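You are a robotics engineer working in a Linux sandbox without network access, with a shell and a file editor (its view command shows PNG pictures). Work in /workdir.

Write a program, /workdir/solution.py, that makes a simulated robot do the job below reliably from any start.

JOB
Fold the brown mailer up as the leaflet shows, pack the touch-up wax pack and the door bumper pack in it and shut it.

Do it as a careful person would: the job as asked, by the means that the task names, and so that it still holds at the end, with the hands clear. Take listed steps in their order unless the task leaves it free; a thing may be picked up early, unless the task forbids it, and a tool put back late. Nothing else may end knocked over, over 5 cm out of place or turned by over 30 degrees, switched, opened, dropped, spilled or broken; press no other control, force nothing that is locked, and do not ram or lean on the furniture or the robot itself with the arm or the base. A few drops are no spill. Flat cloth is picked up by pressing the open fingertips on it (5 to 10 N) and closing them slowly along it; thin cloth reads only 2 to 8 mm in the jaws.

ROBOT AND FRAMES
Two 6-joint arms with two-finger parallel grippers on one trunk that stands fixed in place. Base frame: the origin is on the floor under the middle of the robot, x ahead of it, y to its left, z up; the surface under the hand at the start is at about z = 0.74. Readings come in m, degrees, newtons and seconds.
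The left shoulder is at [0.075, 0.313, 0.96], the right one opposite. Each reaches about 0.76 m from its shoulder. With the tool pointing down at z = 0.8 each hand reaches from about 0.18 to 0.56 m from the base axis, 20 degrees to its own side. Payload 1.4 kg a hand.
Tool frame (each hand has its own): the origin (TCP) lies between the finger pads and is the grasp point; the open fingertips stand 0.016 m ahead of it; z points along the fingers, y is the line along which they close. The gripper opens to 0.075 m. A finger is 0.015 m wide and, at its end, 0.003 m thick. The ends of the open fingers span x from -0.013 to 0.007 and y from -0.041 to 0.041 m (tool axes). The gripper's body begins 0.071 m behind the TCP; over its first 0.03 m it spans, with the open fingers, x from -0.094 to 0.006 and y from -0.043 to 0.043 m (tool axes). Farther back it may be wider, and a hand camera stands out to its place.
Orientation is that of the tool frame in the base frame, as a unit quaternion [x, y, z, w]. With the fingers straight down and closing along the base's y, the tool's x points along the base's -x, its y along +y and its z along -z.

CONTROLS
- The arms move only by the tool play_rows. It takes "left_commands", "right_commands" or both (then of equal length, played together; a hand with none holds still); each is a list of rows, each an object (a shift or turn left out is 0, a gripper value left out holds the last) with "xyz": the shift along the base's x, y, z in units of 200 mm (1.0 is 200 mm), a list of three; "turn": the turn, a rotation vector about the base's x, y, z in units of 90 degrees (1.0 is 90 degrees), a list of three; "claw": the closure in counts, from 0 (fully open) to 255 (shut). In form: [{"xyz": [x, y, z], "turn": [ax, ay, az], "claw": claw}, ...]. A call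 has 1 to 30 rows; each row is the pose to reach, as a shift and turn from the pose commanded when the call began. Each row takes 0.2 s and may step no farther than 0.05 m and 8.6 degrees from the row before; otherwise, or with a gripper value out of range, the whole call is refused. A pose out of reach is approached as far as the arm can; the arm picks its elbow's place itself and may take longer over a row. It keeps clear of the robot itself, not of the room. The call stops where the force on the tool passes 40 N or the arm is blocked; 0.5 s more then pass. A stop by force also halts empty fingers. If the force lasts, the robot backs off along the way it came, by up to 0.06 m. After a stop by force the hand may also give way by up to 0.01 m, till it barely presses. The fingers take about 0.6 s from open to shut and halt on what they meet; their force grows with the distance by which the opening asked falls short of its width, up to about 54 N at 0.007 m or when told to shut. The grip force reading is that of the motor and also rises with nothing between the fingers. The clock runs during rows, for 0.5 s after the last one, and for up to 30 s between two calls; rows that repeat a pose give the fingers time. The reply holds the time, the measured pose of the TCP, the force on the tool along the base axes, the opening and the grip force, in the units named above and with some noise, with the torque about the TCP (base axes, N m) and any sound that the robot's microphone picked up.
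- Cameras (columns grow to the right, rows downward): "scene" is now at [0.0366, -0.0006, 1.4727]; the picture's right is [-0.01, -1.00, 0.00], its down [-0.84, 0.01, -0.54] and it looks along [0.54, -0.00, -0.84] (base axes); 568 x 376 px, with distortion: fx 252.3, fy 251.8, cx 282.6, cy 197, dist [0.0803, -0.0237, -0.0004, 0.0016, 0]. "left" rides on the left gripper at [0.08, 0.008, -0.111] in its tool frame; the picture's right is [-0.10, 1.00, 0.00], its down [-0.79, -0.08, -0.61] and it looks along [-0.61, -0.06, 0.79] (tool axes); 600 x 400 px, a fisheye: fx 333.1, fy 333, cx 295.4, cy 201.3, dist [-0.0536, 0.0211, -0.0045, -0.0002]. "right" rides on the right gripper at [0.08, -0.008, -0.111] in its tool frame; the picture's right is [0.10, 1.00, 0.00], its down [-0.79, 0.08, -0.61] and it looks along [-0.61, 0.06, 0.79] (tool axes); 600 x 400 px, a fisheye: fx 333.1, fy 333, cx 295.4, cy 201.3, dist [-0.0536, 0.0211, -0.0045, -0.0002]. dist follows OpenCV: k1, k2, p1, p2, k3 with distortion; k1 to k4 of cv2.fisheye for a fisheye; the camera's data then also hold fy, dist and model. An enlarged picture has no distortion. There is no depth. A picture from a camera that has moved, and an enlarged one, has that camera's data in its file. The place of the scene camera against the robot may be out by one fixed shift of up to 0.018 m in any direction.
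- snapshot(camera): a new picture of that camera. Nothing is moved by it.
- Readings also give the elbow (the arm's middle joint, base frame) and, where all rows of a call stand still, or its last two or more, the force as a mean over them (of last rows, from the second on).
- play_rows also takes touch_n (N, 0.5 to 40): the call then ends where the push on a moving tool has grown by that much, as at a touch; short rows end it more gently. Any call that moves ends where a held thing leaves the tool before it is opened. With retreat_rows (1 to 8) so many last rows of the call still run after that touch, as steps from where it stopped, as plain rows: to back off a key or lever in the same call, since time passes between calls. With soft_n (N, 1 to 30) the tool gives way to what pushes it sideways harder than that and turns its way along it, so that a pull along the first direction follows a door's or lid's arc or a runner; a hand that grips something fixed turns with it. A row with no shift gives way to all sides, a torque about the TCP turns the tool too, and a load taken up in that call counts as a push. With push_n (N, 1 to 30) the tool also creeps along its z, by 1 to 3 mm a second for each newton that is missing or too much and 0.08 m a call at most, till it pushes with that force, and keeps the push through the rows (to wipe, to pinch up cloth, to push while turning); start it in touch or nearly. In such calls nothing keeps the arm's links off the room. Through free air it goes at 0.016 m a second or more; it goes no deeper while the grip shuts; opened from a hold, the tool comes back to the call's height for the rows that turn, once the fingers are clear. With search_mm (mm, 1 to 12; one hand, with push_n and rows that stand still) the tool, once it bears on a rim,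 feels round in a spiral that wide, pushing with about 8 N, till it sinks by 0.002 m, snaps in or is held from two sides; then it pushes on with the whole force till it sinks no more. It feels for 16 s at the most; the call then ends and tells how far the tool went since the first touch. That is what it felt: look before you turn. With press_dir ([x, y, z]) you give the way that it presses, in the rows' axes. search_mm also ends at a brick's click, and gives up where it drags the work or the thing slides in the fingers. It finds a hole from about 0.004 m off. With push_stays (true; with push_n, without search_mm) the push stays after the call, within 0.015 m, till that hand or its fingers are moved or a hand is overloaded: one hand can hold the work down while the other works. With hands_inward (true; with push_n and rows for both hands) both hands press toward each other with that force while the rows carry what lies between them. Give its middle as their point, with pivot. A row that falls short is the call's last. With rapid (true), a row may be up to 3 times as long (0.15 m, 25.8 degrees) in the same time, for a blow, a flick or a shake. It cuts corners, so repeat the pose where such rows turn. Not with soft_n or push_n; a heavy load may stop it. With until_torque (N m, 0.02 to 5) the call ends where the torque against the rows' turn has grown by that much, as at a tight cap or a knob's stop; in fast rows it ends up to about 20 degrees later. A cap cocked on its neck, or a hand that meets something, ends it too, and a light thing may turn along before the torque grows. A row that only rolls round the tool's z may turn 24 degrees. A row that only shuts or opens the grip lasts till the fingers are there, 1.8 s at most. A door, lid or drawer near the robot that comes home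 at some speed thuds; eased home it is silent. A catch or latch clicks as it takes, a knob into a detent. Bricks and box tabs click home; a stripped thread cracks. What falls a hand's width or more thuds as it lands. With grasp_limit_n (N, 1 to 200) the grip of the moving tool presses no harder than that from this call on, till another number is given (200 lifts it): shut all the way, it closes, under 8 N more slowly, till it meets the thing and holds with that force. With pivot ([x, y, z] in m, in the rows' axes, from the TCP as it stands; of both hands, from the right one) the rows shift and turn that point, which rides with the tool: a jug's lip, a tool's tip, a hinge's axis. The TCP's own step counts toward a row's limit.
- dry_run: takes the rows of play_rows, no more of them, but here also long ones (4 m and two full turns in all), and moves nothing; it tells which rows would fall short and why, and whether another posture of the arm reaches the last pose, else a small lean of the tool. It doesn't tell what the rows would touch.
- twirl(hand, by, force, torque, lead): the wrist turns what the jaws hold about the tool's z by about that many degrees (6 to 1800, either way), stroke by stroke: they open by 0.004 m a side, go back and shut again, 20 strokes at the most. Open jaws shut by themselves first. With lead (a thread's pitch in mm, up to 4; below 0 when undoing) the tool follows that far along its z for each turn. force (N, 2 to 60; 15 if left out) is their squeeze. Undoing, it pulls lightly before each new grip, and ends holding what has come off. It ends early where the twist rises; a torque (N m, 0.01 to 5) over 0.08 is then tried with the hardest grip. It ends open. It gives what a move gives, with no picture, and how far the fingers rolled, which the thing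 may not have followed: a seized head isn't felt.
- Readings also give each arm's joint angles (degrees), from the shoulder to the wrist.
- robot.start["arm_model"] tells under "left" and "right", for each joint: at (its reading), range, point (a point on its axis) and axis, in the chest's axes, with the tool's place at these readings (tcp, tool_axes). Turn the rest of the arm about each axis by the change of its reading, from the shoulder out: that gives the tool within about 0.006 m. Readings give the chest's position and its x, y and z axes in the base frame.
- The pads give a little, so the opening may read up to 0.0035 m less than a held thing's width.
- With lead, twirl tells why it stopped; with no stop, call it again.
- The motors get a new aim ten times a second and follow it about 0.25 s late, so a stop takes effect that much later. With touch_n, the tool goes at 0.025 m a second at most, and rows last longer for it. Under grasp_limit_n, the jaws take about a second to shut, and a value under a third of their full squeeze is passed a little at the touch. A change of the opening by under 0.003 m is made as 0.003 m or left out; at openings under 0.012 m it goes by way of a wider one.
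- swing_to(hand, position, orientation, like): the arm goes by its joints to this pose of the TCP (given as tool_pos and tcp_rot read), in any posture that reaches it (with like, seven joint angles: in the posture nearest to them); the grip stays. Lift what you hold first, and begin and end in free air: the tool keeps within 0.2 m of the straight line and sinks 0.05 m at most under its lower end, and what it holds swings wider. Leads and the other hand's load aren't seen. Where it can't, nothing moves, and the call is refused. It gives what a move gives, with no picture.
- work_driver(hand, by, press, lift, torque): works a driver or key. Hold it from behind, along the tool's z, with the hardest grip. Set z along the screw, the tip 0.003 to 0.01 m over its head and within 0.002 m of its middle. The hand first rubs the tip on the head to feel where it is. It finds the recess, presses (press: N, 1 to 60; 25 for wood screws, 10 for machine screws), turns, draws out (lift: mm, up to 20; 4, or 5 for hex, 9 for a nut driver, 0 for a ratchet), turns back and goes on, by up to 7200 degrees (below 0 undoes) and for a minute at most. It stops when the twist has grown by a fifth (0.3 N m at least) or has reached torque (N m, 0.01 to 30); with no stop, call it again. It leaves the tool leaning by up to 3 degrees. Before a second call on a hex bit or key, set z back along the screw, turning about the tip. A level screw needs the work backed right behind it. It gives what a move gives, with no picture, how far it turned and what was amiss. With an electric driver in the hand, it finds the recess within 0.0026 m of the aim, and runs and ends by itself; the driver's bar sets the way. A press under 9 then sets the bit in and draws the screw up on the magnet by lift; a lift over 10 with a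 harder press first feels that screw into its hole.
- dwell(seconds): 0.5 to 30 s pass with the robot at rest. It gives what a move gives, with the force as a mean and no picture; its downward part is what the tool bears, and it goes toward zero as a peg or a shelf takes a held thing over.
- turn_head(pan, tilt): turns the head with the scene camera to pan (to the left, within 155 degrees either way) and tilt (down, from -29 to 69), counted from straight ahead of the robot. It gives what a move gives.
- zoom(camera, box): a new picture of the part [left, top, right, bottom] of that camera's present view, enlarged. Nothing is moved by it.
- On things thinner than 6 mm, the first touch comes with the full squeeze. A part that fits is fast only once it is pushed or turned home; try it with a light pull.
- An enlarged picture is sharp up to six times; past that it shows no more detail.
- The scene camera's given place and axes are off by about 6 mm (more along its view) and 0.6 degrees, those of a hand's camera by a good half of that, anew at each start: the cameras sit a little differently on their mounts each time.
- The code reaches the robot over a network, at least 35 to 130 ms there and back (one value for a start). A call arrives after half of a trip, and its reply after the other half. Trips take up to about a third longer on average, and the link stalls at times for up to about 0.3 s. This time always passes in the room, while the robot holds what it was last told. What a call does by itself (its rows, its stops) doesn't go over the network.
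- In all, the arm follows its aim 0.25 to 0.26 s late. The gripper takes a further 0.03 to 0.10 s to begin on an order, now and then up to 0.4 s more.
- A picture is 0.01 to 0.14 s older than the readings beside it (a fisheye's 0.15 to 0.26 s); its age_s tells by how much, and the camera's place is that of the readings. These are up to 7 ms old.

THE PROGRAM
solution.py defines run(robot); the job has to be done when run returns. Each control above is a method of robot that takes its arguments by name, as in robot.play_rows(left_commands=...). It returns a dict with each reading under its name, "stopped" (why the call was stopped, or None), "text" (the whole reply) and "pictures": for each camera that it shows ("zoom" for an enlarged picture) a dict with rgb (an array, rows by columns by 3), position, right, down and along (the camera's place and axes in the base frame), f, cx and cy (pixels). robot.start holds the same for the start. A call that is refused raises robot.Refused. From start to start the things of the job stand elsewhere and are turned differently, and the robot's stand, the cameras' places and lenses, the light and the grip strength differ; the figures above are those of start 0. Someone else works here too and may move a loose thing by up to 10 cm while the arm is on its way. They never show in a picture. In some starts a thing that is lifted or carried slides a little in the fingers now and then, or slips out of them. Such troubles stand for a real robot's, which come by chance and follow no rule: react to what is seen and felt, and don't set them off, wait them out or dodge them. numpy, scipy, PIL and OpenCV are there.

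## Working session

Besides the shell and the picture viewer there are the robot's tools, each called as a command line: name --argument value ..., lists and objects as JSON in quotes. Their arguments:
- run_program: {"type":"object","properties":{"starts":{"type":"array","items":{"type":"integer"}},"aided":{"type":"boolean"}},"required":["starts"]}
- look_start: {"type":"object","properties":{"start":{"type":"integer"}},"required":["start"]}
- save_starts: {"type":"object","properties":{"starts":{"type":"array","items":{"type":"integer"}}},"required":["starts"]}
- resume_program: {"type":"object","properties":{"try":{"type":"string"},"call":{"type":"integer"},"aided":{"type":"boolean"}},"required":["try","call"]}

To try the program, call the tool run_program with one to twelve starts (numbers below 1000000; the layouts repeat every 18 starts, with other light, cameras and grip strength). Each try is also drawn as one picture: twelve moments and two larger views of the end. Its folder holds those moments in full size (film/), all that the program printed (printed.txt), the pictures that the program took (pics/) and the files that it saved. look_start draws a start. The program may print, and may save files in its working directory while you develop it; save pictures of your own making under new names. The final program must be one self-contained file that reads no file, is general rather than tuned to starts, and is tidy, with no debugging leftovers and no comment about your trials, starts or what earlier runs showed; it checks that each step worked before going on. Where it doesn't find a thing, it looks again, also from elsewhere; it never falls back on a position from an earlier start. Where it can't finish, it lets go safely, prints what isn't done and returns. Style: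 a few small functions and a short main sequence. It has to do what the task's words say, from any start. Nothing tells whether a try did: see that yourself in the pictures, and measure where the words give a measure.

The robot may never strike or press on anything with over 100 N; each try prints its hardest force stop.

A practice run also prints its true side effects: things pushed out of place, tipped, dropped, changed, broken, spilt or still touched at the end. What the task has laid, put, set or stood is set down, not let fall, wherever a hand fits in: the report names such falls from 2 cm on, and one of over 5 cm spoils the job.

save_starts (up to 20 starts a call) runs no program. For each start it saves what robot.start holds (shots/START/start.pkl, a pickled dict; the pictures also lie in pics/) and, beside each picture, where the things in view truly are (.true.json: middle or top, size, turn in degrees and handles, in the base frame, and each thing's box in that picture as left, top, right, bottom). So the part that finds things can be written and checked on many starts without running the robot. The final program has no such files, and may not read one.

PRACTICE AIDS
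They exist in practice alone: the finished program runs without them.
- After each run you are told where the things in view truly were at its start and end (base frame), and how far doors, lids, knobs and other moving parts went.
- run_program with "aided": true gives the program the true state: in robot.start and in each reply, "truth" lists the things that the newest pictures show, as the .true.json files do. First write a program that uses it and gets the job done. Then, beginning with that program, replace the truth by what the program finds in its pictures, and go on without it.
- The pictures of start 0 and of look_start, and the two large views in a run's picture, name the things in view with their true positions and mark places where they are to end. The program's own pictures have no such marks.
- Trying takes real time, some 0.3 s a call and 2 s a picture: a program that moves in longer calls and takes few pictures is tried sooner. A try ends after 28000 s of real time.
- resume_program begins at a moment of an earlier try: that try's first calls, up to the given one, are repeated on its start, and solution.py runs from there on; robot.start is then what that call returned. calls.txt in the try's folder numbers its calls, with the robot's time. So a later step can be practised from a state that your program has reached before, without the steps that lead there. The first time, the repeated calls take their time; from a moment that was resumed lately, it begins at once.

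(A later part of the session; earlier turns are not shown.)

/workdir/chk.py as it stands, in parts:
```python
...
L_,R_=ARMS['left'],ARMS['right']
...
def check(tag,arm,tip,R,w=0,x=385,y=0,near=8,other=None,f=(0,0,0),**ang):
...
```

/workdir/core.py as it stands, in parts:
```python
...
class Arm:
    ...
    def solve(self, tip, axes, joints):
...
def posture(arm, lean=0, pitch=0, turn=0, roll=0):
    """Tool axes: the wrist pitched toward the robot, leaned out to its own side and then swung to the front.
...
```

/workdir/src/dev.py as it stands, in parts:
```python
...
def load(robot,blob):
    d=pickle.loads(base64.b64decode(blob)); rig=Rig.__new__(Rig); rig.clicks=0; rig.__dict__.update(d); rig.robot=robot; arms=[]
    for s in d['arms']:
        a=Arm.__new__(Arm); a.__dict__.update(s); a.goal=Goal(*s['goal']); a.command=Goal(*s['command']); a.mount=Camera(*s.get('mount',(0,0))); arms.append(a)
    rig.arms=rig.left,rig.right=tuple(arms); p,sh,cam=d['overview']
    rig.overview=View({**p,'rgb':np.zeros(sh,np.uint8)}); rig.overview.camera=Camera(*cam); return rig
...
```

```bash
cd /workdir && cat src/dev.py xc.py x.py chk.py fake.py tools.py; ls runs | tail -20; ls runs/058_start11; cat start0/pics/000_scene.json | head -60
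```

```text
# ================================================================ DEV
import pickle, base64, traceback, time
SHORT={'front wall':'F','back wall':'B','left front ear':'lfe','right front ear':'rfe','left back ear':'lbe','right back ear':'rbe','left outer wall':'lo','left wall top':'lt','left inner wall':'li','right outer wall':'ro','right wall top':'rt','right inner wall':'ri','lid':'L','left lid wing':'lw','right lid wing':'rw','tuck flap':'T'}
FINE=()
LOG=open('log.txt','w'); REC=[]; PICS=[]
def fmt(x,n=0):
    if isinstance(x,(np.ndarray,list,tuple)): return ' '.join(fmt(v,n) for v in x)
    if isinstance(x,(float,np.floating)): return '%.*f'%(n,x)
    return str(x)
def log(*a,n=1): print(*[fmt(x,n) for x in a],file=LOG,flush=True)
_call=Rig.call
def call(rig,name,**k):
    r=_call(rig,name,**k); rig.n=getattr(rig,'n',0)+1
    extra=[l for l in r['text'].split('\n') if l.strip() and not l.startswith(('left_','right_','time','chest','head','taken')) and 'joints allow' not in l and 'its own' not in l]
    if r['stopped'] or extra: log(rig.n,name,r['stopped'],str(extra)[-260:])
    if r.get('truth') and r.get('pictures'): rig.truth={t['name']:t for t in r['truth']}
    if name in('play_rows','dwell'):
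        rig.last={k:v for k,v in r.items() if k not in('text','truth','pictures')}
        REC.append(dict(n=rig.n,r=rig.last,arms={a.side:dict(q=a.joints,aim=a.aim,drift=a.drift,fr=a.friction,cmd=tuple(a.command)[:2],goal=tuple(a.goal)) for a in rig.arms if a.side+'_commands' in k}))
    return r
Rig.call=call
def true_shape(rig):
    T=getattr(rig,'truth',{}); m=T.get('brown mailer'); s={k:T['brown mailer '+k]['now'] for k in SHORT if 'brown mailer '+k in T}
    if m: s.update(x=m['centre'][0]*1e3,y=m['centre'][1]*1e3,yaw=(m['yaw']+270)%360-180,tilt=m['tilt'],z=m['centre'][2]*1e3)
    def slope(*names):
        for n in names:
            t=T.get('brown mailer '+n)
            if t and m:
                a=np.array(t['axis'])*(1 if n.startswith('left') else -1)*(-1 if 'front' in n else 1); u=spin(0,0,s['yaw'])@(-1 if 'front' in n else 1,0,0)
                return float(np.degrees(np.arctan2(a[2],a@u)))
    for k,names in ('back wall',('left back ear','right back ear')),('front wall',('left front ear','right front ear')):
        if k not in s and slope(*names) is not None: s[k]=slope(*names)
    w=slope('left lid wing','right lid wing')
    if 'lid' not in s and w is not None and 'back wall' in s: s['lid']=(w-s['back wall']+90)%360-90
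    return s
def tlog(rig,tag=''):
    s=true_shape(rig)
    log(rig.n,tag,'TRUE',[s.get(k,'?') for k in('x','y','yaw')],'tilt %s z %s'%(s['tilt'],s['z']) if s.get('tilt') or s.get('z',0)>742.5 else '',' '.join(('%s=%.1f' if v in FINE else '%s=%.0f')%(v,s[k]) for k,v in SHORT.items() if abs(s.get(k,0))>=1),n=0)
def peek(rig,tag='',at=(0,0,30),half=130):
    c=rig.goal(np.array(at,float),DOWN).tip
    v=scene_view(rig,[c+(0,half,0),c-(0,half,0)],0); tlog(rig,tag); PICS.append((rig.n,tag,dict(rig.shape),true_shape(rig),tuple(v.camera))); return v
def show(rig,arm,tag=''):
    Y=spin(0,0,rig.shape['yaw']); t,R=arm.true_pose()
    log(rig.n,tag,arm.side[0],'tip',fmt(rig.place_of(arm),1),'err',fmt((t-arm.goal.tip)@Y,1),'rot',fmt(turn_between(arm.goal.axes,R)@Y,1),'F',fmt(np.array(rig.last[arm.side+'_force'])@Y),'w',fmt(arm.width,1))
def follow(rig):
    """take the mailer's pose from the truth, as a change since calibration"""
    s=true_shape(rig); a,b=rig.anchor; d=b['yaw']-a['yaw']; p=spin(0,0,d)@[s['x']-a['x'],s['y']-a['y'],0]
    rig.shape.update(x=b['x']+p[0],y=b['y']+p[1],yaw=s['yaw']+d)
def save(rig,name):
    d={k:v for k,v in rig.__dict__.items() if k!='robot'}
    o=rig.overview; d['overview']=({k:v for k,v in o.picture.items() if k!='rgb'},o.colours.shape,tuple(o.camera))
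    d['arms']=[{**a.__dict__,'mount':tuple(a.mount),'goal':tuple(a.goal),'command':tuple(a.command)} for a in rig.arms]; del d['left'],d['right']
    pickle.dump(d,open('ck_%s.pkl'%name,'wb')); log('CHECKPOINT',name,'call',rig.n)
def load(robot,blob):
    d=pickle.loads(base64.b64decode(blob)); rig=Rig.__new__(Rig); rig.clicks=0; rig.__dict__.update(d); rig.robot=robot; arms=[]
    for s in d['arms']:
        a=Arm.__new__(Arm); a.__dict__.update(s); a.goal=Goal(*s['goal']); a.command=Goal(*s['command']); a.mount=Camera(*s.get('mount',(0,0))); arms.append(a)
    rig.arms=rig.left,rig.right=tuple(arms); p,sh,cam=d['overview']
    rig.overview=View({**p,'rgb':np.zeros(sh,np.uint8)}); rig.overview.camera=Camera(*cam); return rig
def run(robot):
    rig=load(robot,CHECKPOINT) if CHECKPOINT else Rig(robot)
    try: experiment(rig)
    except Exception: log(traceback.format_exc()[-700:])
    pickle.dump((REC,PICS),open('rec.pkl','wb'))
def start(rig):
    t=time.process_time(); support,trust,fit,shots,mounts=calibrate(rig)
    log('support',support,'trust',np.sort(trust)[:6],'scene',fit.values,fit.support.mean(),'cpu',time.process_time()-t,n=2)
    peek(rig,'cal',(60,0,0),300); log('shape',list(rig.shape.values())); rig.anchor=(true_shape(rig),dict(rig.shape))
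    pickle.dump([(a.side,q,v.picture) for a,q,v in shots],open('shots.pkl','wb')); save(rig,'cal')
def go(rig,arm,tag,*goals,pace=6,at=None,half=110):
    rig.move({arm:list(goals)},pace); show(rig,arm,tag)
    if at is not None: peek(rig,tag,at,half)
def hpeek(rig,arm,tag='',box=(150,130,450,330)):
    rig.call('zoom',camera=arm.side,box=list(box)); tlog(rig,tag)
def tsurvey(rig,tag):
    """truth-based survey; keeps the picture and the truth for offline work"""
    park(rig); T={}
    for at in (70,0,130),(-30,110,30),(-30,-110,30):
        c=rig.goal(np.array(at,float),DOWN).tip; scene_view(rig,[c+(0,110,0),c-(0,110,0)],0); T.update(rig.truth)
    v=scene_view(rig,[on_table(rig.shape,p) for p in ((-125,235,0),(-125,-235,0),(100,0,235))]); rig.truth={**T,**rig.truth}
    before=dict(rig.shape); s=true_shape(rig); follow(rig); rig.shape.update({k:s[k] for k in SHORT if k in s}); tlog(rig,tag)
    pickle.dump(dict(tag=tag,picture=v.picture,camera=tuple(v.camera),before=before,shape=dict(rig.shape),truth=rig.truth),open('sv_%03d_%s.pkl'%(rig.n,tag),'wb')); save(rig,tag)
def step(rig,tag,f,*a,**k):
    f(rig,*a,**k); tsurvey(rig,tag)
def experiment(rig):
    rig.shape['back wall']=88
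    step(rig,'lroll',roll_side,rig.left)
"""design aid: clearance of the gripper to the panels"""
from core import *
import pickle
ZS=[16,8,-8,-11,-31,-43,-49,-52,-57]; XS=[-5,-12,-25,-28,-45,-60,-80,-92,-92]; TS=[2.3,3.5,6,7,15,20,23,24,24]
def cloud(w):
    P=[];L=[]
    for z in np.r_[np.arange(16,-10,-2.),np.arange(-10,-72,-4.)]:
        x0=np.interp(-z,-np.array(ZS),XS); t=np.interp(-z,-np.array(ZS),TS)
        for s in (1,-1):
            for x in np.linspace(x0,6.5,int((6.5-x0)/3)+2):
                for y in np.linspace(0,t,int(t/3)+2):
                    if y in(0,t) or x in(x0,6.5) or z==16: P.append((x,s*(w/2+y),z)); L.append(('tip' if z>6 else 'fin')+('' if w<5 else '+-'[s<0]))
    def box(x0,x1,y0,y1,z0,z1,l):
        for x in np.linspace(x0,x1,int((x1-x0)/5)+2):
            for y in np.linspace(y0,y1,int((y1-y0)/5)+2):
                for z in np.linspace(z0,z1,int((z1-z0)/5)+2):
                    if x in(x0,x1) or y in(y0,y1) or z in(z0,z1): P.append((x,y,z)); L.append(l)
    box(-94,6,-43,43,-88,-71,'rail'); box(-74,-14,-30,30,-150,-88,'wrist'); box(-14,95,-16,16,-125,-101,'cam')
    return np.array(P)-(0,0,16),np.array(L)
CL={}
def slab(P,outline):
    a=outline; b=np.roll(a,-1,0); d=P[:,None,:2]-a; e=b-a; f=np.clip((d*e).sum(-1)/(e*e).sum(-1),0,1)
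    dist=np.linalg.norm(d-f[...,None]*e,axis=-1).min(1); c=e[:,0]*d[...,1]-e[:,1]*d[...,0]
    dist[(c>=0).all(1)|(c<=0).all(1)]=0
    return np.hypot(dist,np.maximum(abs(P[:,2])-1.4,0))
ck=pickle.load(open('runs/011_start15/ck_cal.pkl','rb')); ARMS={}
for st in ck['arms']:
    A=Arm.__new__(Arm); A.__dict__.update(st); A.offsets=np.zeros(6); ARMS[A.side]=A
L_,R_=ARMS['left'],ARMS['right']
AB={'front wall':'F','back wall':'B','left front ear':'lfe','right front ear':'rfe','left back ear':'lbe','right back ear':'rbe','left outer wall':'lo','left wall top':'lt','left inner wall':'li','right outer wall':'ro','right wall top':'rt','right inner wall':'ri','lid':'L','left lid wing':'lw','right lid wing':'rw','tuck flap':'T','floor':'floor'}
def tube(a,b,r):
    d=unit(b-a); e=unit(np.cross(d,(.3,.5,.8))); f=np.cross(d,e); n=int(np.linalg.norm(b-a)/8)+2
    ring=np.array([cos(t)*e+sin(t)*f for t in range(0,360,15)])
    return np.vstack([p+r*ring for p in np.linspace(a,b,n)]+[p+r*k*ring for p in (a,b) for k in (.3,.65)])
def body(arm,tip,R,w,x,y):
    if w not in CL: CL[w]=cloud(w)
    C,Lb=CL[w]; o=np.array([x,y,0.]); T=np.array(tip,float)+(x,y,TABLE)
    q=arm.solve(T,R,arm.home); t,RR,Pv,S=arm.chain(q); Pv=Pv-o
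    parts=[(C@R.T+T-o,Lb)]
    for l,P in ('m5',tube(Pv[4]-70*S[4],Pv[4]+58*S[4],32)),('m4',tube(Pv[3]-38*S[3],Pv[3]+38*S[3],35)),('fore',tube(Pv[3],Pv[2],33)): parts.append((P,np.full(len(P),l)))
    return np.vstack([p for p,_ in parts]),np.concatenate([l for _,l in parts]),q,np.linalg.norm(t-T)
def check(tag,arm,tip,R,w=0,x=385,y=0,near=8,other=None,f=(0,0,0),**ang):
    shape=dict(x=0,y=0,yaw=0,**{k:ang[v] for k,v in AB.items() if v in ang})
    P,Lb,q,miss=body(arm,tip,R,w,x,y); out=[]
    for n,(ax,o) in panel_frames(shape).items():
        d=slab((P-o)@ax,PANELS[n].outline)
        s=' '.join('%s%.0f'%(l,d[Lb==l].min()) for l in sorted(set(Lb[d<near])))
        if s: out.append(AB[n]+':'+s)
    if other:
        from scipy.spatial import cKDTree
        Q,Lq,_,_=body(*other,x,y); d,k=cKDTree(Q).query(P); i=d.argmin(); out.append('OTHER %s-%s %.0f'%(Lb[i],Lq[k[i]],d[i]))
    arm.aim=q; arm.drift=np.zeros(6); g=Goal(np.array(tip,float)+(x,y,TABLE),R,np.array(f,float)); c=arm.lead(g); cam=c.tip+c.axes@(95,0,-131)
    if cam[0]<200 and 760<cam[2]<890: out.append('STAND cam x%.0f z%.0f'%(cam[0],cam[2]))
    if np.linalg.norm(c.tip-g.tip)>100: out.append('LEAD %.0f %.0f'%(np.linalg.norm(c.tip-g.tip),np.linalg.norm(turn_between(R,c.axes))))
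    big=~np.char.startswith(Lb,'tip')&~np.char.startswith(Lb,'fin'); low=P[big,2].min()-TABLE
    m=np.minimum(q-arm.limits[:,0],arm.limits[:,1]-q); m[2]=q[2]-40
    print('%-10s'%tag,np.round(tip).astype(int),'| '+', '.join(out),'| low %.0f j%d %.0f'%(low,m.argmin()+1,m.min()),'MISS %.0f'%miss if miss>.5 else '')
def flap(name,angle,reach,along,behind=0,**ang):
    _,hinge,outward,_=PANELS[name]; sh={**dict(x=0,y=0,yaw=0),**{k:ang[v] for k,v in AB.items() if v in ang},name:angle}
    axes,origin=panel_frames(sh)[name]
    return origin+axes@(hinge+reach*outward+along*abs(outward[[1,0,2]])-behind*UP)-TABLE*UP
def clear(arm,tip,R,w=0,x=385,y=0,skip=(),**ang):
    """smallest clearance (and to what), penetration proxy of skipped panels"""
    shape=dict(x=0,y=0,yaw=0,**{k:ang[v] for k,v in AB.items() if v in ang})
    P,Lb,q,miss=body(arm,tip,R,w,x,y); P=P[::2]; Lb=Lb[::2]; best=(99,'')
    for n,(ax,o) in panel_frames(shape).items():
        if AB[n] in skip: continue
        loc=(P-o)@ax; k=abs(loc[:,2])<best[0]+2
        if k.any():
            d=slab(loc[k],PANELS[n].outline)
            if d.min()<best[0]: best=(d.min(),AB[n]+':'+Lb[k][d.argmin()])
    m=np.minimum(q-arm.limits[:,0],arm.limits[:,1]-q); m[2]=q[2]-40
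    if m.min()<best[0]: best=(m.min(),'j%d'%(m.argmin()+1))
    if miss>.5: best=(-99,'miss')
    return best
"""runs the steps on a kinematic stand-in and reports joint, stand and lead margins"""
import core, pickle, traceback, sys
from core import *
for n in 'show','log','peek','hpeek': setattr(core,n,lambda *a,**k:None)
ck=pickle.load(open('runs/034_start11/ck_cal.pkl','rb'))
class Fake(Rig):
    def __init__(s,**shape):
        s.arms=[]
        for st in ck['arms']:
            A=Arm.__new__(Arm); A.__dict__.update(st); A.goal=Goal(*st['goal']); A.command=Goal(*st['command']); A.offsets=np.zeros(6); s.arms.append(A)
        s.arms=s.left,s.right=tuple(s.arms); s.shape=shape; s.seen={}
    def call(s,name,**k): return dict(stopped=None,text='')
    def move(s,routes,pace=30,**o):
        paths=in_step({a:[a.goal,*r] for a,r in routes.items()},pace,min(5.5,pace/2))
        where='/'.join('%s:%d'%(f.name,f.lineno) for f in traceback.extract_stack()[:-1] if 'core' in f.filename)
        for a,p in paths.items():
            for g in p:
                c=a.lead(g); q=a.aim+a.torques(a.aim,g.force)[1]/STIFFNESS; a.joints=a.aim; a.width=g.jaws or 0
                m=np.minimum(q-a.limits[:,0],a.limits[:,1]-q); m[2]=a.aim[2]-35; cam=c.tip+c.axes@(95,0,-131)
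                bad={'j%d'%(m.argmin()+1):m.min()-6,'miss':1-np.linalg.norm(a.true_pose()[0]-g.tip),'lead':125-np.linalg.norm(c.tip-g.tip)}
                if 770<cam[2]<880: bad['stand']=cam[0]-175
                for k,v in bad.items():
                    if v<0: key=(where,a.side[0],k); s.seen[key]=min(s.seen.get(key,0),v)
        return dict(stopped=None,text='')
def test(f,*args,xs=(375,),yaws=(0,),**shape):
    for x in xs:
      for yaw in yaws:
        r=Fake(**{**dict(x=x,y=0,yaw=yaw),**{k.replace('_',' '):v for k,v in shape.items()}}); park(r)
        f(r,*[getattr(r,a) if a in('left','right') else a for a in args]); park(r)
        print(f.__name__,args,x,yaw,'; '.join('%s %s %s %.0f'%(*k,v) for k,v in r.seen.items()) or 'ok')
import json, cv2, numpy as np, glob
def load(path):
    c=json.load(open(path.replace('.png','.json')))
    for k in ('position','right','down','along','dist'):
        if k in c: c[k]=np.array(c[k],float)
    c['rgb']=cv2.imread(path)[:,:,::-1].copy()
    return c
def proj(c,P):
    P=np.asarray(P,float); q=(P-c['position'])@np.array([c['right'],c['down'],c['along']]).T
    x,y=q[...,0]/q[...,2],q[...,1]/q[...,2]
    if c.get('model')=='fisheye':
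        r=np.hypot(q[...,0],q[...,1])+1e-12; t=np.arctan2(r,q[...,2]); k=c['dist']
        d=t*(1+k[0]*t**2+k[1]*t**4+k[2]*t**6+k[3]*t**8); x,y=q[...,0]/r*d,q[...,1]/r*d
    elif 'dist' in c:
        k=c['dist']; r=x*x+y*y; g=1+k[0]*r+k[1]*r*r+k[4]*r**3
        x,y=x*g+2*k[2]*x*y+k[3]*(r+2*x*x),y*g+k[2]*(r+2*y*y)+2*k[3]*x*y
    return np.stack([c['f']*x+c['cx'],c.get('fy',c['f'])*y+c['cy']],-1)
def sheet(files,out,cols=3,w=568):
    ims=[]
    for f in files:
        i=cv2.imread(f) if isinstance(f,str) else f
        i=cv2.resize(i,(w,int(w*2/3)),interpolation=cv2.INTER_AREA if w<i.shape[1] else cv2.INTER_CUBIC)
        if isinstance(f,str): cv2.putText(i,f.split('/')[-1][:-4],(4,16),0,0.5,(0,255,255),1)
        ims.append(i)
    while len(ims)%cols: ims.append(ims[0]*0)
    cv2.imwrite(out,np.vstack([np.hstack(ims[k:k+cols]) for k in range(0,len(ims),cols)]))
if __name__=='__main__':
    import sys
    run=sorted(glob.glob('runs/*'),key=lambda s:int(s.split('/')[1].split('_')[0]))[-1] if sys.argv[1]=='last' else glob.glob('runs/%s*'%sys.argv[1])[0]
    fs=[f for f in sorted(glob.glob(run+'/pics/*.png')) if not f.split('/')[-1].startswith('000')]
    cols=int(sys.argv[2]) if len(sys.argv)>2 else 3
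    w=int(sys.argv[3]) if len(sys.argv)>3 else 480
    if len(sys.argv)>4: fs=eval('fs[%s]'%sys.argv[4])
    import os; os.path.exists('tmp/a.png') and os.remove('tmp/a.png')
    print(run,len(fs)); fs and sheet(fs,'tmp/a.png',cols,w)
039_start11
040_start11
041_start11
042_start11
043_start11
044_start11
045_start11
046_start11
047_start11
048_start11
049_start11
050_start11
051_start11
052_start11
053_start11
054_start11
055_start11
056_start11
057_start11
058_start11
calls.txt
ck_lroll.pkl
film
film.png
log.txt
pics
printed.txt
rec.pkl
solution.py
sv_391_lroll.pkl
{"position": [0.0366, -0.0006, 1.4727], "right": [-0.0078, -1.0, 0.0], "down": [-0.8414, 0.0066, -0.5404], "along": [0.5403, -0.0042, -0.8414], "f": 252.3, "cx": 282.6, "cy": 197.0, "fy": 251.8, "dist": [0.0803, -0.0237, -0.0004, 0.0016, 0], "model": "radial", "age_s": 0.047}
```

```bash
cd /workdir && ls runs/058_start11/pics | tail; tail -5 runs/058_start11/calls.txt; python3 - <<'E'
import pickle
d=pickle.load(open('runs/058_start11/sv_391_lroll.pkl','rb'))
for k,t in d['truth'].items(): print(k,{a:b for a,b in t.items() if a not in('name','box')})
E
ls *.png tmp/*.png | head -50
```

```text
444_zoom.json
444_zoom.png
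449_zoom.json
449_zoom.png
450_zoom.json
450_zoom.png
451_zoom.json
451_zoom.png
452_zoom.json
452_zoom.png
387 724.6 s play_rows
388 724.7 s zoom
389 724.8 s zoom
390 724.9 s zoom
391 725.0 s zoom
brown mailer {'centre': [0.434, 0.015, 0.741], 'size': [0.186, 0.113, 0.003], 'yaw': -83.0, 'tilt': 0, 'foot_top_z': [0.74, 0.743]}
touch-up wax pack {'centre': [0.481, 0.261, 0.749], 'size': [0.11, 0.045, 0.018], 'yaw': 154.0, 'tilt': 0, 'foot_top_z': [0.74, 0.758]}
brown mailer inside {'top': [0.438, 0.015, 0.743], 'size': [0.142, 0.086], 'yaw': -83.0}
door bumper pack {'centre': [0.513, -0.408, 0.749], 'size': [0.085, 0.052, 0.018], 'yaw': 157.0, 'tilt': 0, 'foot_top_z': [0.74, 0.758]}
cabinet hinge carton {'centre': [0.37, 0.73, 0.832], 'size': [0.172, 0.168, 0.025], 'yaw': 180.0, 'tilt': 0, 'foot_top_z': [0.82, 0.845]}
black bar pull {'centre': [0.531, 0.65, 0.825], 'size': [0.156, 0.036, 0.011], 'yaw': -95.0, 'tilt': 1, 'foot_top_z': [0.819, 0.831]}
brown mailer left lid wing {'centre': [0.48, 0.126, 0.86], 'handles': [[0.477, 0.149, 0.871]], 'moves': 'turns', 'axis': [0.02, 0.0, 1.0], 'pivot': [0.483, 0.103, 0.858], 'now': 0.4, 'shut_open': [90.0, 0.0]}
brown mailer left wall top {'centre': [0.423, 0.104, 0.805], 'moves': 'turns', 'axis': [0.99, 0.12, 0.0], 'pivot': [0.423, 0.108, 0.805], 'now': 79.7, 'shut_open': [90.0, 0.0]}
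brown mailer right lid wing {'centre': [0.494, -0.082, 0.86], 'handles': [[0.487, -0.103, 0.872]], 'moves': 'turns', 'axis': [-0.02, 0.0, -1.0], 'pivot': [0.502, -0.06, 0.858], 'now': 26.3, 'shut_open': [90.0, 0.0]}
brown mailer right wall top {'centre': [0.444, -0.075, 0.805], 'moves': 'turns', 'axis': [-0.99, -0.12, 0.0], 'pivot': [0.445, -0.078, 0.805], 'now': 77.1, 'shut_open': [90.0, 0.0]}
brown mailer right front ear {'centre': [0.413, -0.079, 0.772], 'handles': [[0.432, -0.077, 0.768]], 'moves': 'turns', 'axis': [-0.02, 0.0, 1.0], 'pivot': [0.388, -0.081, 0.774], 'now': 89.5, 'shut_open': [90.0, 0.0]}
brown mailer left front ear {'centre': [0.392, 0.1, 0.772], 'handles': [[0.411, 0.103, 0.768]], 'moves': 'turns', 'axis': [0.02, 0.0, -1.0], 'pivot': [0.367, 0.097, 0.774], 'now': 89.5, 'shut_open': [90.0, 0.0]}
brown mailer left outer wall {'centre': [0.423, 0.107, 0.773], 'moves': 'turns', 'axis': [0.99, 0.12, 0.0], 'pivot': [0.423, 0.107, 0.741], 'now': 89.6, 'shut_open': [90.0, 0.0]}
brown mailer right outer wall {'centre': [0.445, -0.078, 0.773], 'moves': 'turns', 'axis': [-0.99, -0.12, 0.0], 'pivot': [0.445, -0.078, 0.741], 'now': 89.7, 'shut_open': [90.0, 0.0]}
brown mailer left inner wall {'centre': [0.424, 0.1, 0.775], 'handles': [[0.424, 0.1, 0.751]], 'moves': 'turns', 'axis': [0.99, 0.12, 0.0], 'pivot': [0.424, 0.101, 0.806], 'now': 99.6, 'shut_open': [90.0, 0.0]}
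brown mailer right inner wall {'centre': [0.444, -0.071, 0.775], 'handles': [[0.444, -0.071, 0.752]], 'moves': 'turns', 'axis': [-0.99, -0.12, 0.0], 'pivot': [0.444, -0.072, 0.806], 'now': 102.1, 'shut_open': [90.0, 0.0]}
tmp/a.png
tmp/leaf.png
tmp/m0.png
tmp/m1.png
tmp/m2.png
tmp/rect.pngls: cannot access '*.png': No such file or directory
```

View /workdir/runs/058_start11/film.png

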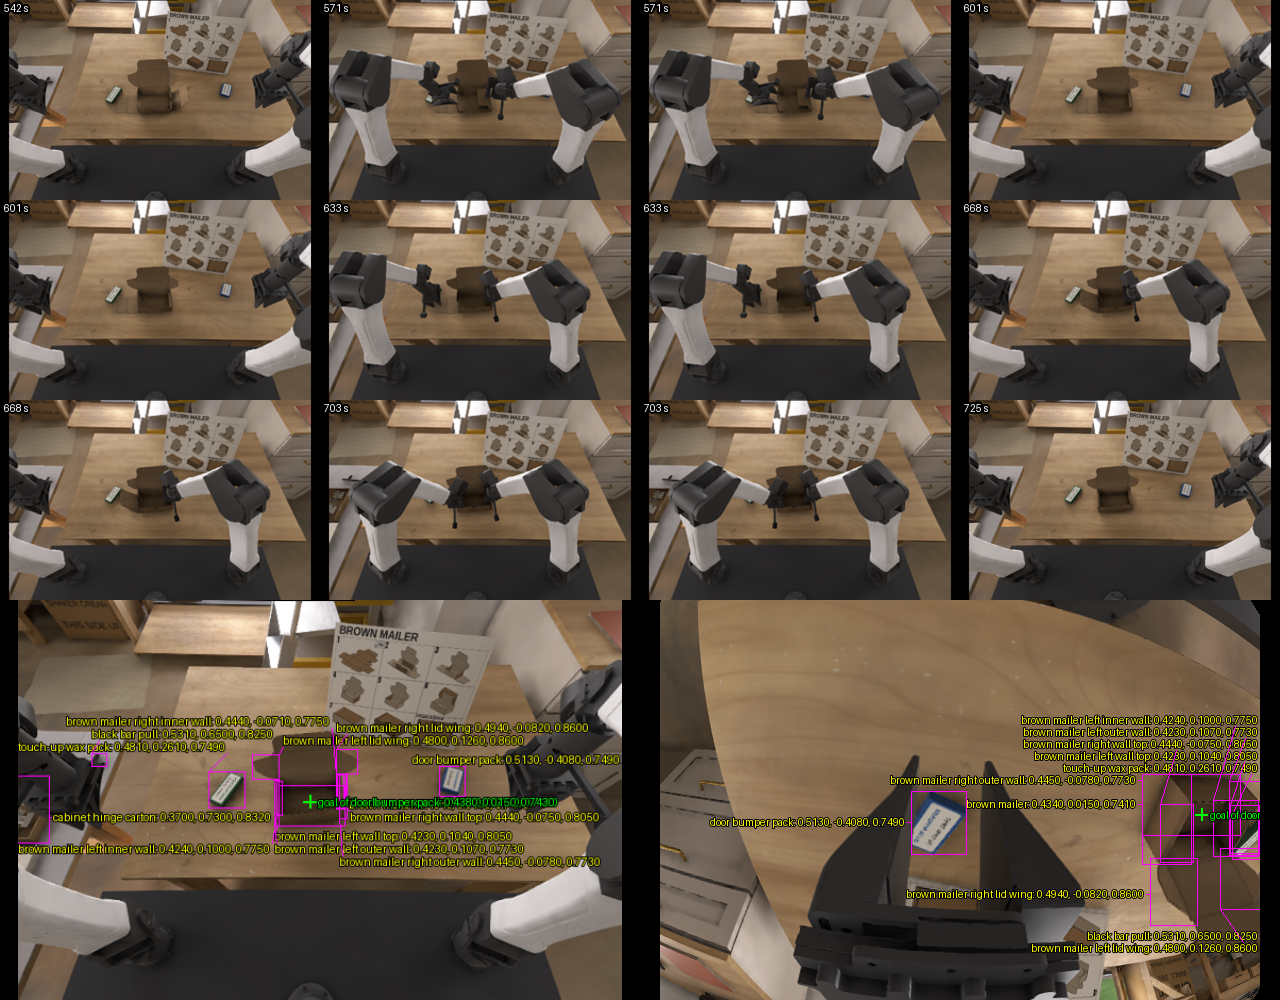

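View /workdir/tmp/leaf.png

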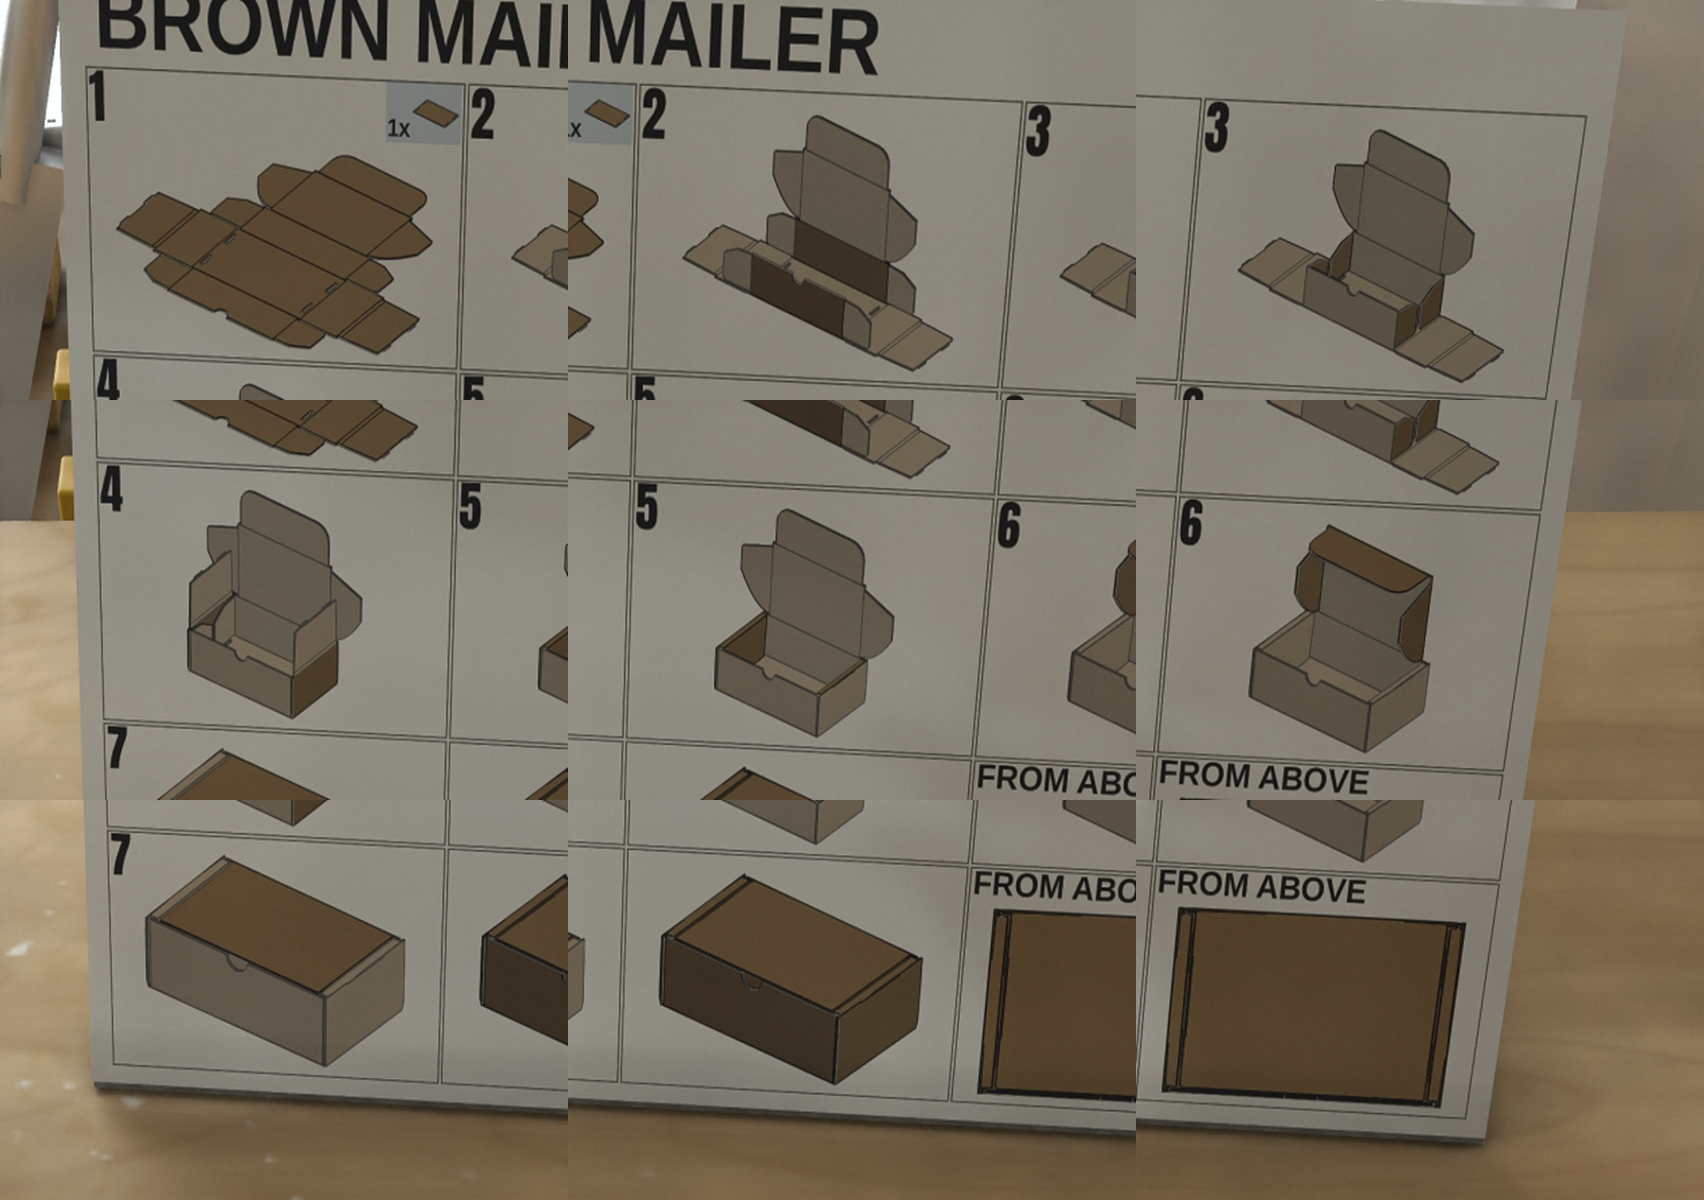

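View /workdir/runs/058_start11/pics/452_zoom.png

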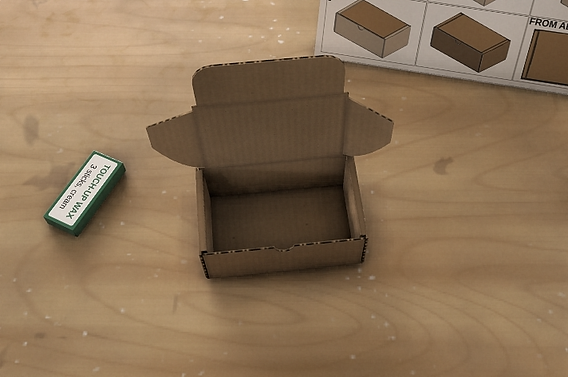

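```bash
cd /workdir && cat > t_p.py <<'E'
from chk import *
print(L_.limits.T, R_.limits.T)
box=dict(F=89,B=89,lo=90,lt=80,li=100,ro=90,rt=80,ri=100,lfe=90,rfe=90,lbe=90,rbe=90,rw=28)
for x in (380,420):
  for h,u,p,w in ((95,0,16,45),(60,0,15,45),(45,3,14,45),(25,8,12,45),(10,10,10,45),(10,10,10,56)):
    check('wax%d'%x,L_,(u,0,h),posture(L_,0,p,0,90),w,x=x,near=16,**box)
  for h,u,p,w in ((95,0,16,52),(60,0,15,52),(45,4,14,52),(28,6,12,52),(28,6,12,63)):
    check('bump%d'%x,R_,(u,0,h),posture(R_,0,p,0,90),w,x=x,near=16,**box)
for A in L_,R_:
  for xy in (380,250),(570,440),(430,400),(560,220),(350,470):
    print(A.side,xy,[ '%d:%d/%d'%(r,*A.solve(np.array([xy[0],A.sign*xy[1],746.]),posture(A,0,0,0,r),A.home+(0,0,0,0,0,A.sign*r*0))[[2,5]]) for r in (-45,0,45,90,135,170)])
E
python3 t_p.py
```

```text
[[-148.  -88.    2.  -88.    2. -118.]
 [ 173.  118.  175.   88.  178.  118.]] [[-148.  -88.    2.  -88.    2. -118.]
 [ 173.  118.  175.   88.  178.  118.]]
wax380     [ 0  0 95] |  | low 167 j4 41 
wax380     [ 0  0 60] |  | low 133 j4 46 
wax380     [ 3  0 45] |  | low 119 j3 46 
wax380     [ 8  0 25] | F:fin-14, T:m515, rw:fin+11, rt:fin-13, ri:fin-14 | low 101 j3 44 
wax380     [10  0 10] | floor:fin-12 tip+11 tip-3, F:fin-10, L:fin+13 m512, T:m58, rfe:fin-7, rw:fin+7 m511 rail12, ro:fin-6, rt:fin+12 fin-3, ri:fin+13 fin-2 | low 88 j3 41 
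wax380     [10  0 10] | floor:fin-12 tip+12 tip-2, F:fin-5, B:fin+12 tip+16, L:fin+8 m512, T:m58, rfe:fin-6, rw:fin+2 m511 rail12, ro:fin-5, rt:fin+13 fin-3, ri:fin+14 fin-1 | low 88 j3 41 
bump380    [ 0  0 95] |  | low 167 j4 41 
bump380    [ 0  0 60] |  | low 133 j4 46 
bump380    [ 4  0 45] |  | low 119 j3 45 
bump380    [ 6  0 28] | F:fin+11, lt:fin+16 | low 104 j3 44 
bump380    [ 6  0 28] | F:fin+6, L:fin-11, lw:fin-11, lt:fin+16 | low 104 j3 44 
wax420     [ 0  0 95] |  | low 167 j3 34 
wax420     [ 0  0 60] |  | low 133 j3 37 
wax420     [ 3  0 45] |  | low 119 j3 36 
wax420     [ 8  0 25] | F:fin-14, T:m511, rw:fin+11, rt:fin-13, ri:fin-14 | low 101 j3 33 
wax420     [10  0 10] | floor:fin-12 tip+11 tip-3, F:fin-10, L:fin+13 m59, T:m52, rfe:fin-7, rw:fin+7 m510 rail12, ro:fin-6, rt:fin+12 fin-3, ri:fin+13 fin-2 | low 88 j3 30 
wax420     [10  0 10] | floor:fin-12 tip+12 tip-2, F:fin-5, B:fin+12 tip+16, L:fin+8 m59, T:m52, rfe:fin-6, rw:fin+2 m510 rail12, ro:fin-5, rt:fin+13 fin-3, ri:fin+14 fin-1 | low 88 j3 30 
bump420    [ 0  0 95] |  | low 167 j3 34 
bump420    [ 0  0 60] |  | low 133 j3 36 
bump420    [ 4  0 45] |  | low 119 j3 35 
bump420    [ 6  0 28] | F:fin+11, T:m512, lt:fin+16 | low 104 j3 33 
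bump420    [ 6  0 28] | F:fin+6, L:fin-11, T:m512, lw:fin-11, lt:fin+16 | low 104 j3 33 
left (380, 250) ['-45:113/48', '0:108/7', '45:110/-32', '90:118/-73', '135:127/-119', '170:131/-158']
left (570, 440) ['-45:28/27', '0:28/-14', '45:28/-56', '90:42/-100', '135:61/-147', '170:64/-185']
left (430, 400) ['-45:90/26', '0:89/-13', '45:95/-54', '90:106/-98', '135:114/-146', '170:116/-185']
left (560, 220) ['-45:28/50', '0:28/8', '45:28/-33', '90:45/-76', '135:65/-121', '170:73/-159']
left (350, 470) ['-45:104/12', '0:106/-27', '45:113/-68', '90:123/-113', '135:128/-163', '170:128/-203']
right (380, 250) ['-45:113/48', '0:108/7', '45:110/-31', '90:118/-73', '135:127/-119', '170:131/-158']
right (570, 440) ['-45:28/27', '0:28/-14', '45:28/-56', '90:41/-100', '135:60/-147', '170:64/-185']
right (430, 400) ['-45:90/26', '0:89/-13', '45:95/-54', '90:106/-98', '135:114/-146', '170:116/-185']
right (560, 220) ['-45:28/50', '0:28/8', '45:28/-33', '90:45/-76', '135:65/-121', '170:73/-159']
right (350, 470) ['-45:104/12', '0:106/-26', '45:113/-68', '90:122/-113', '135:128/-163', '170:128/-203']
```

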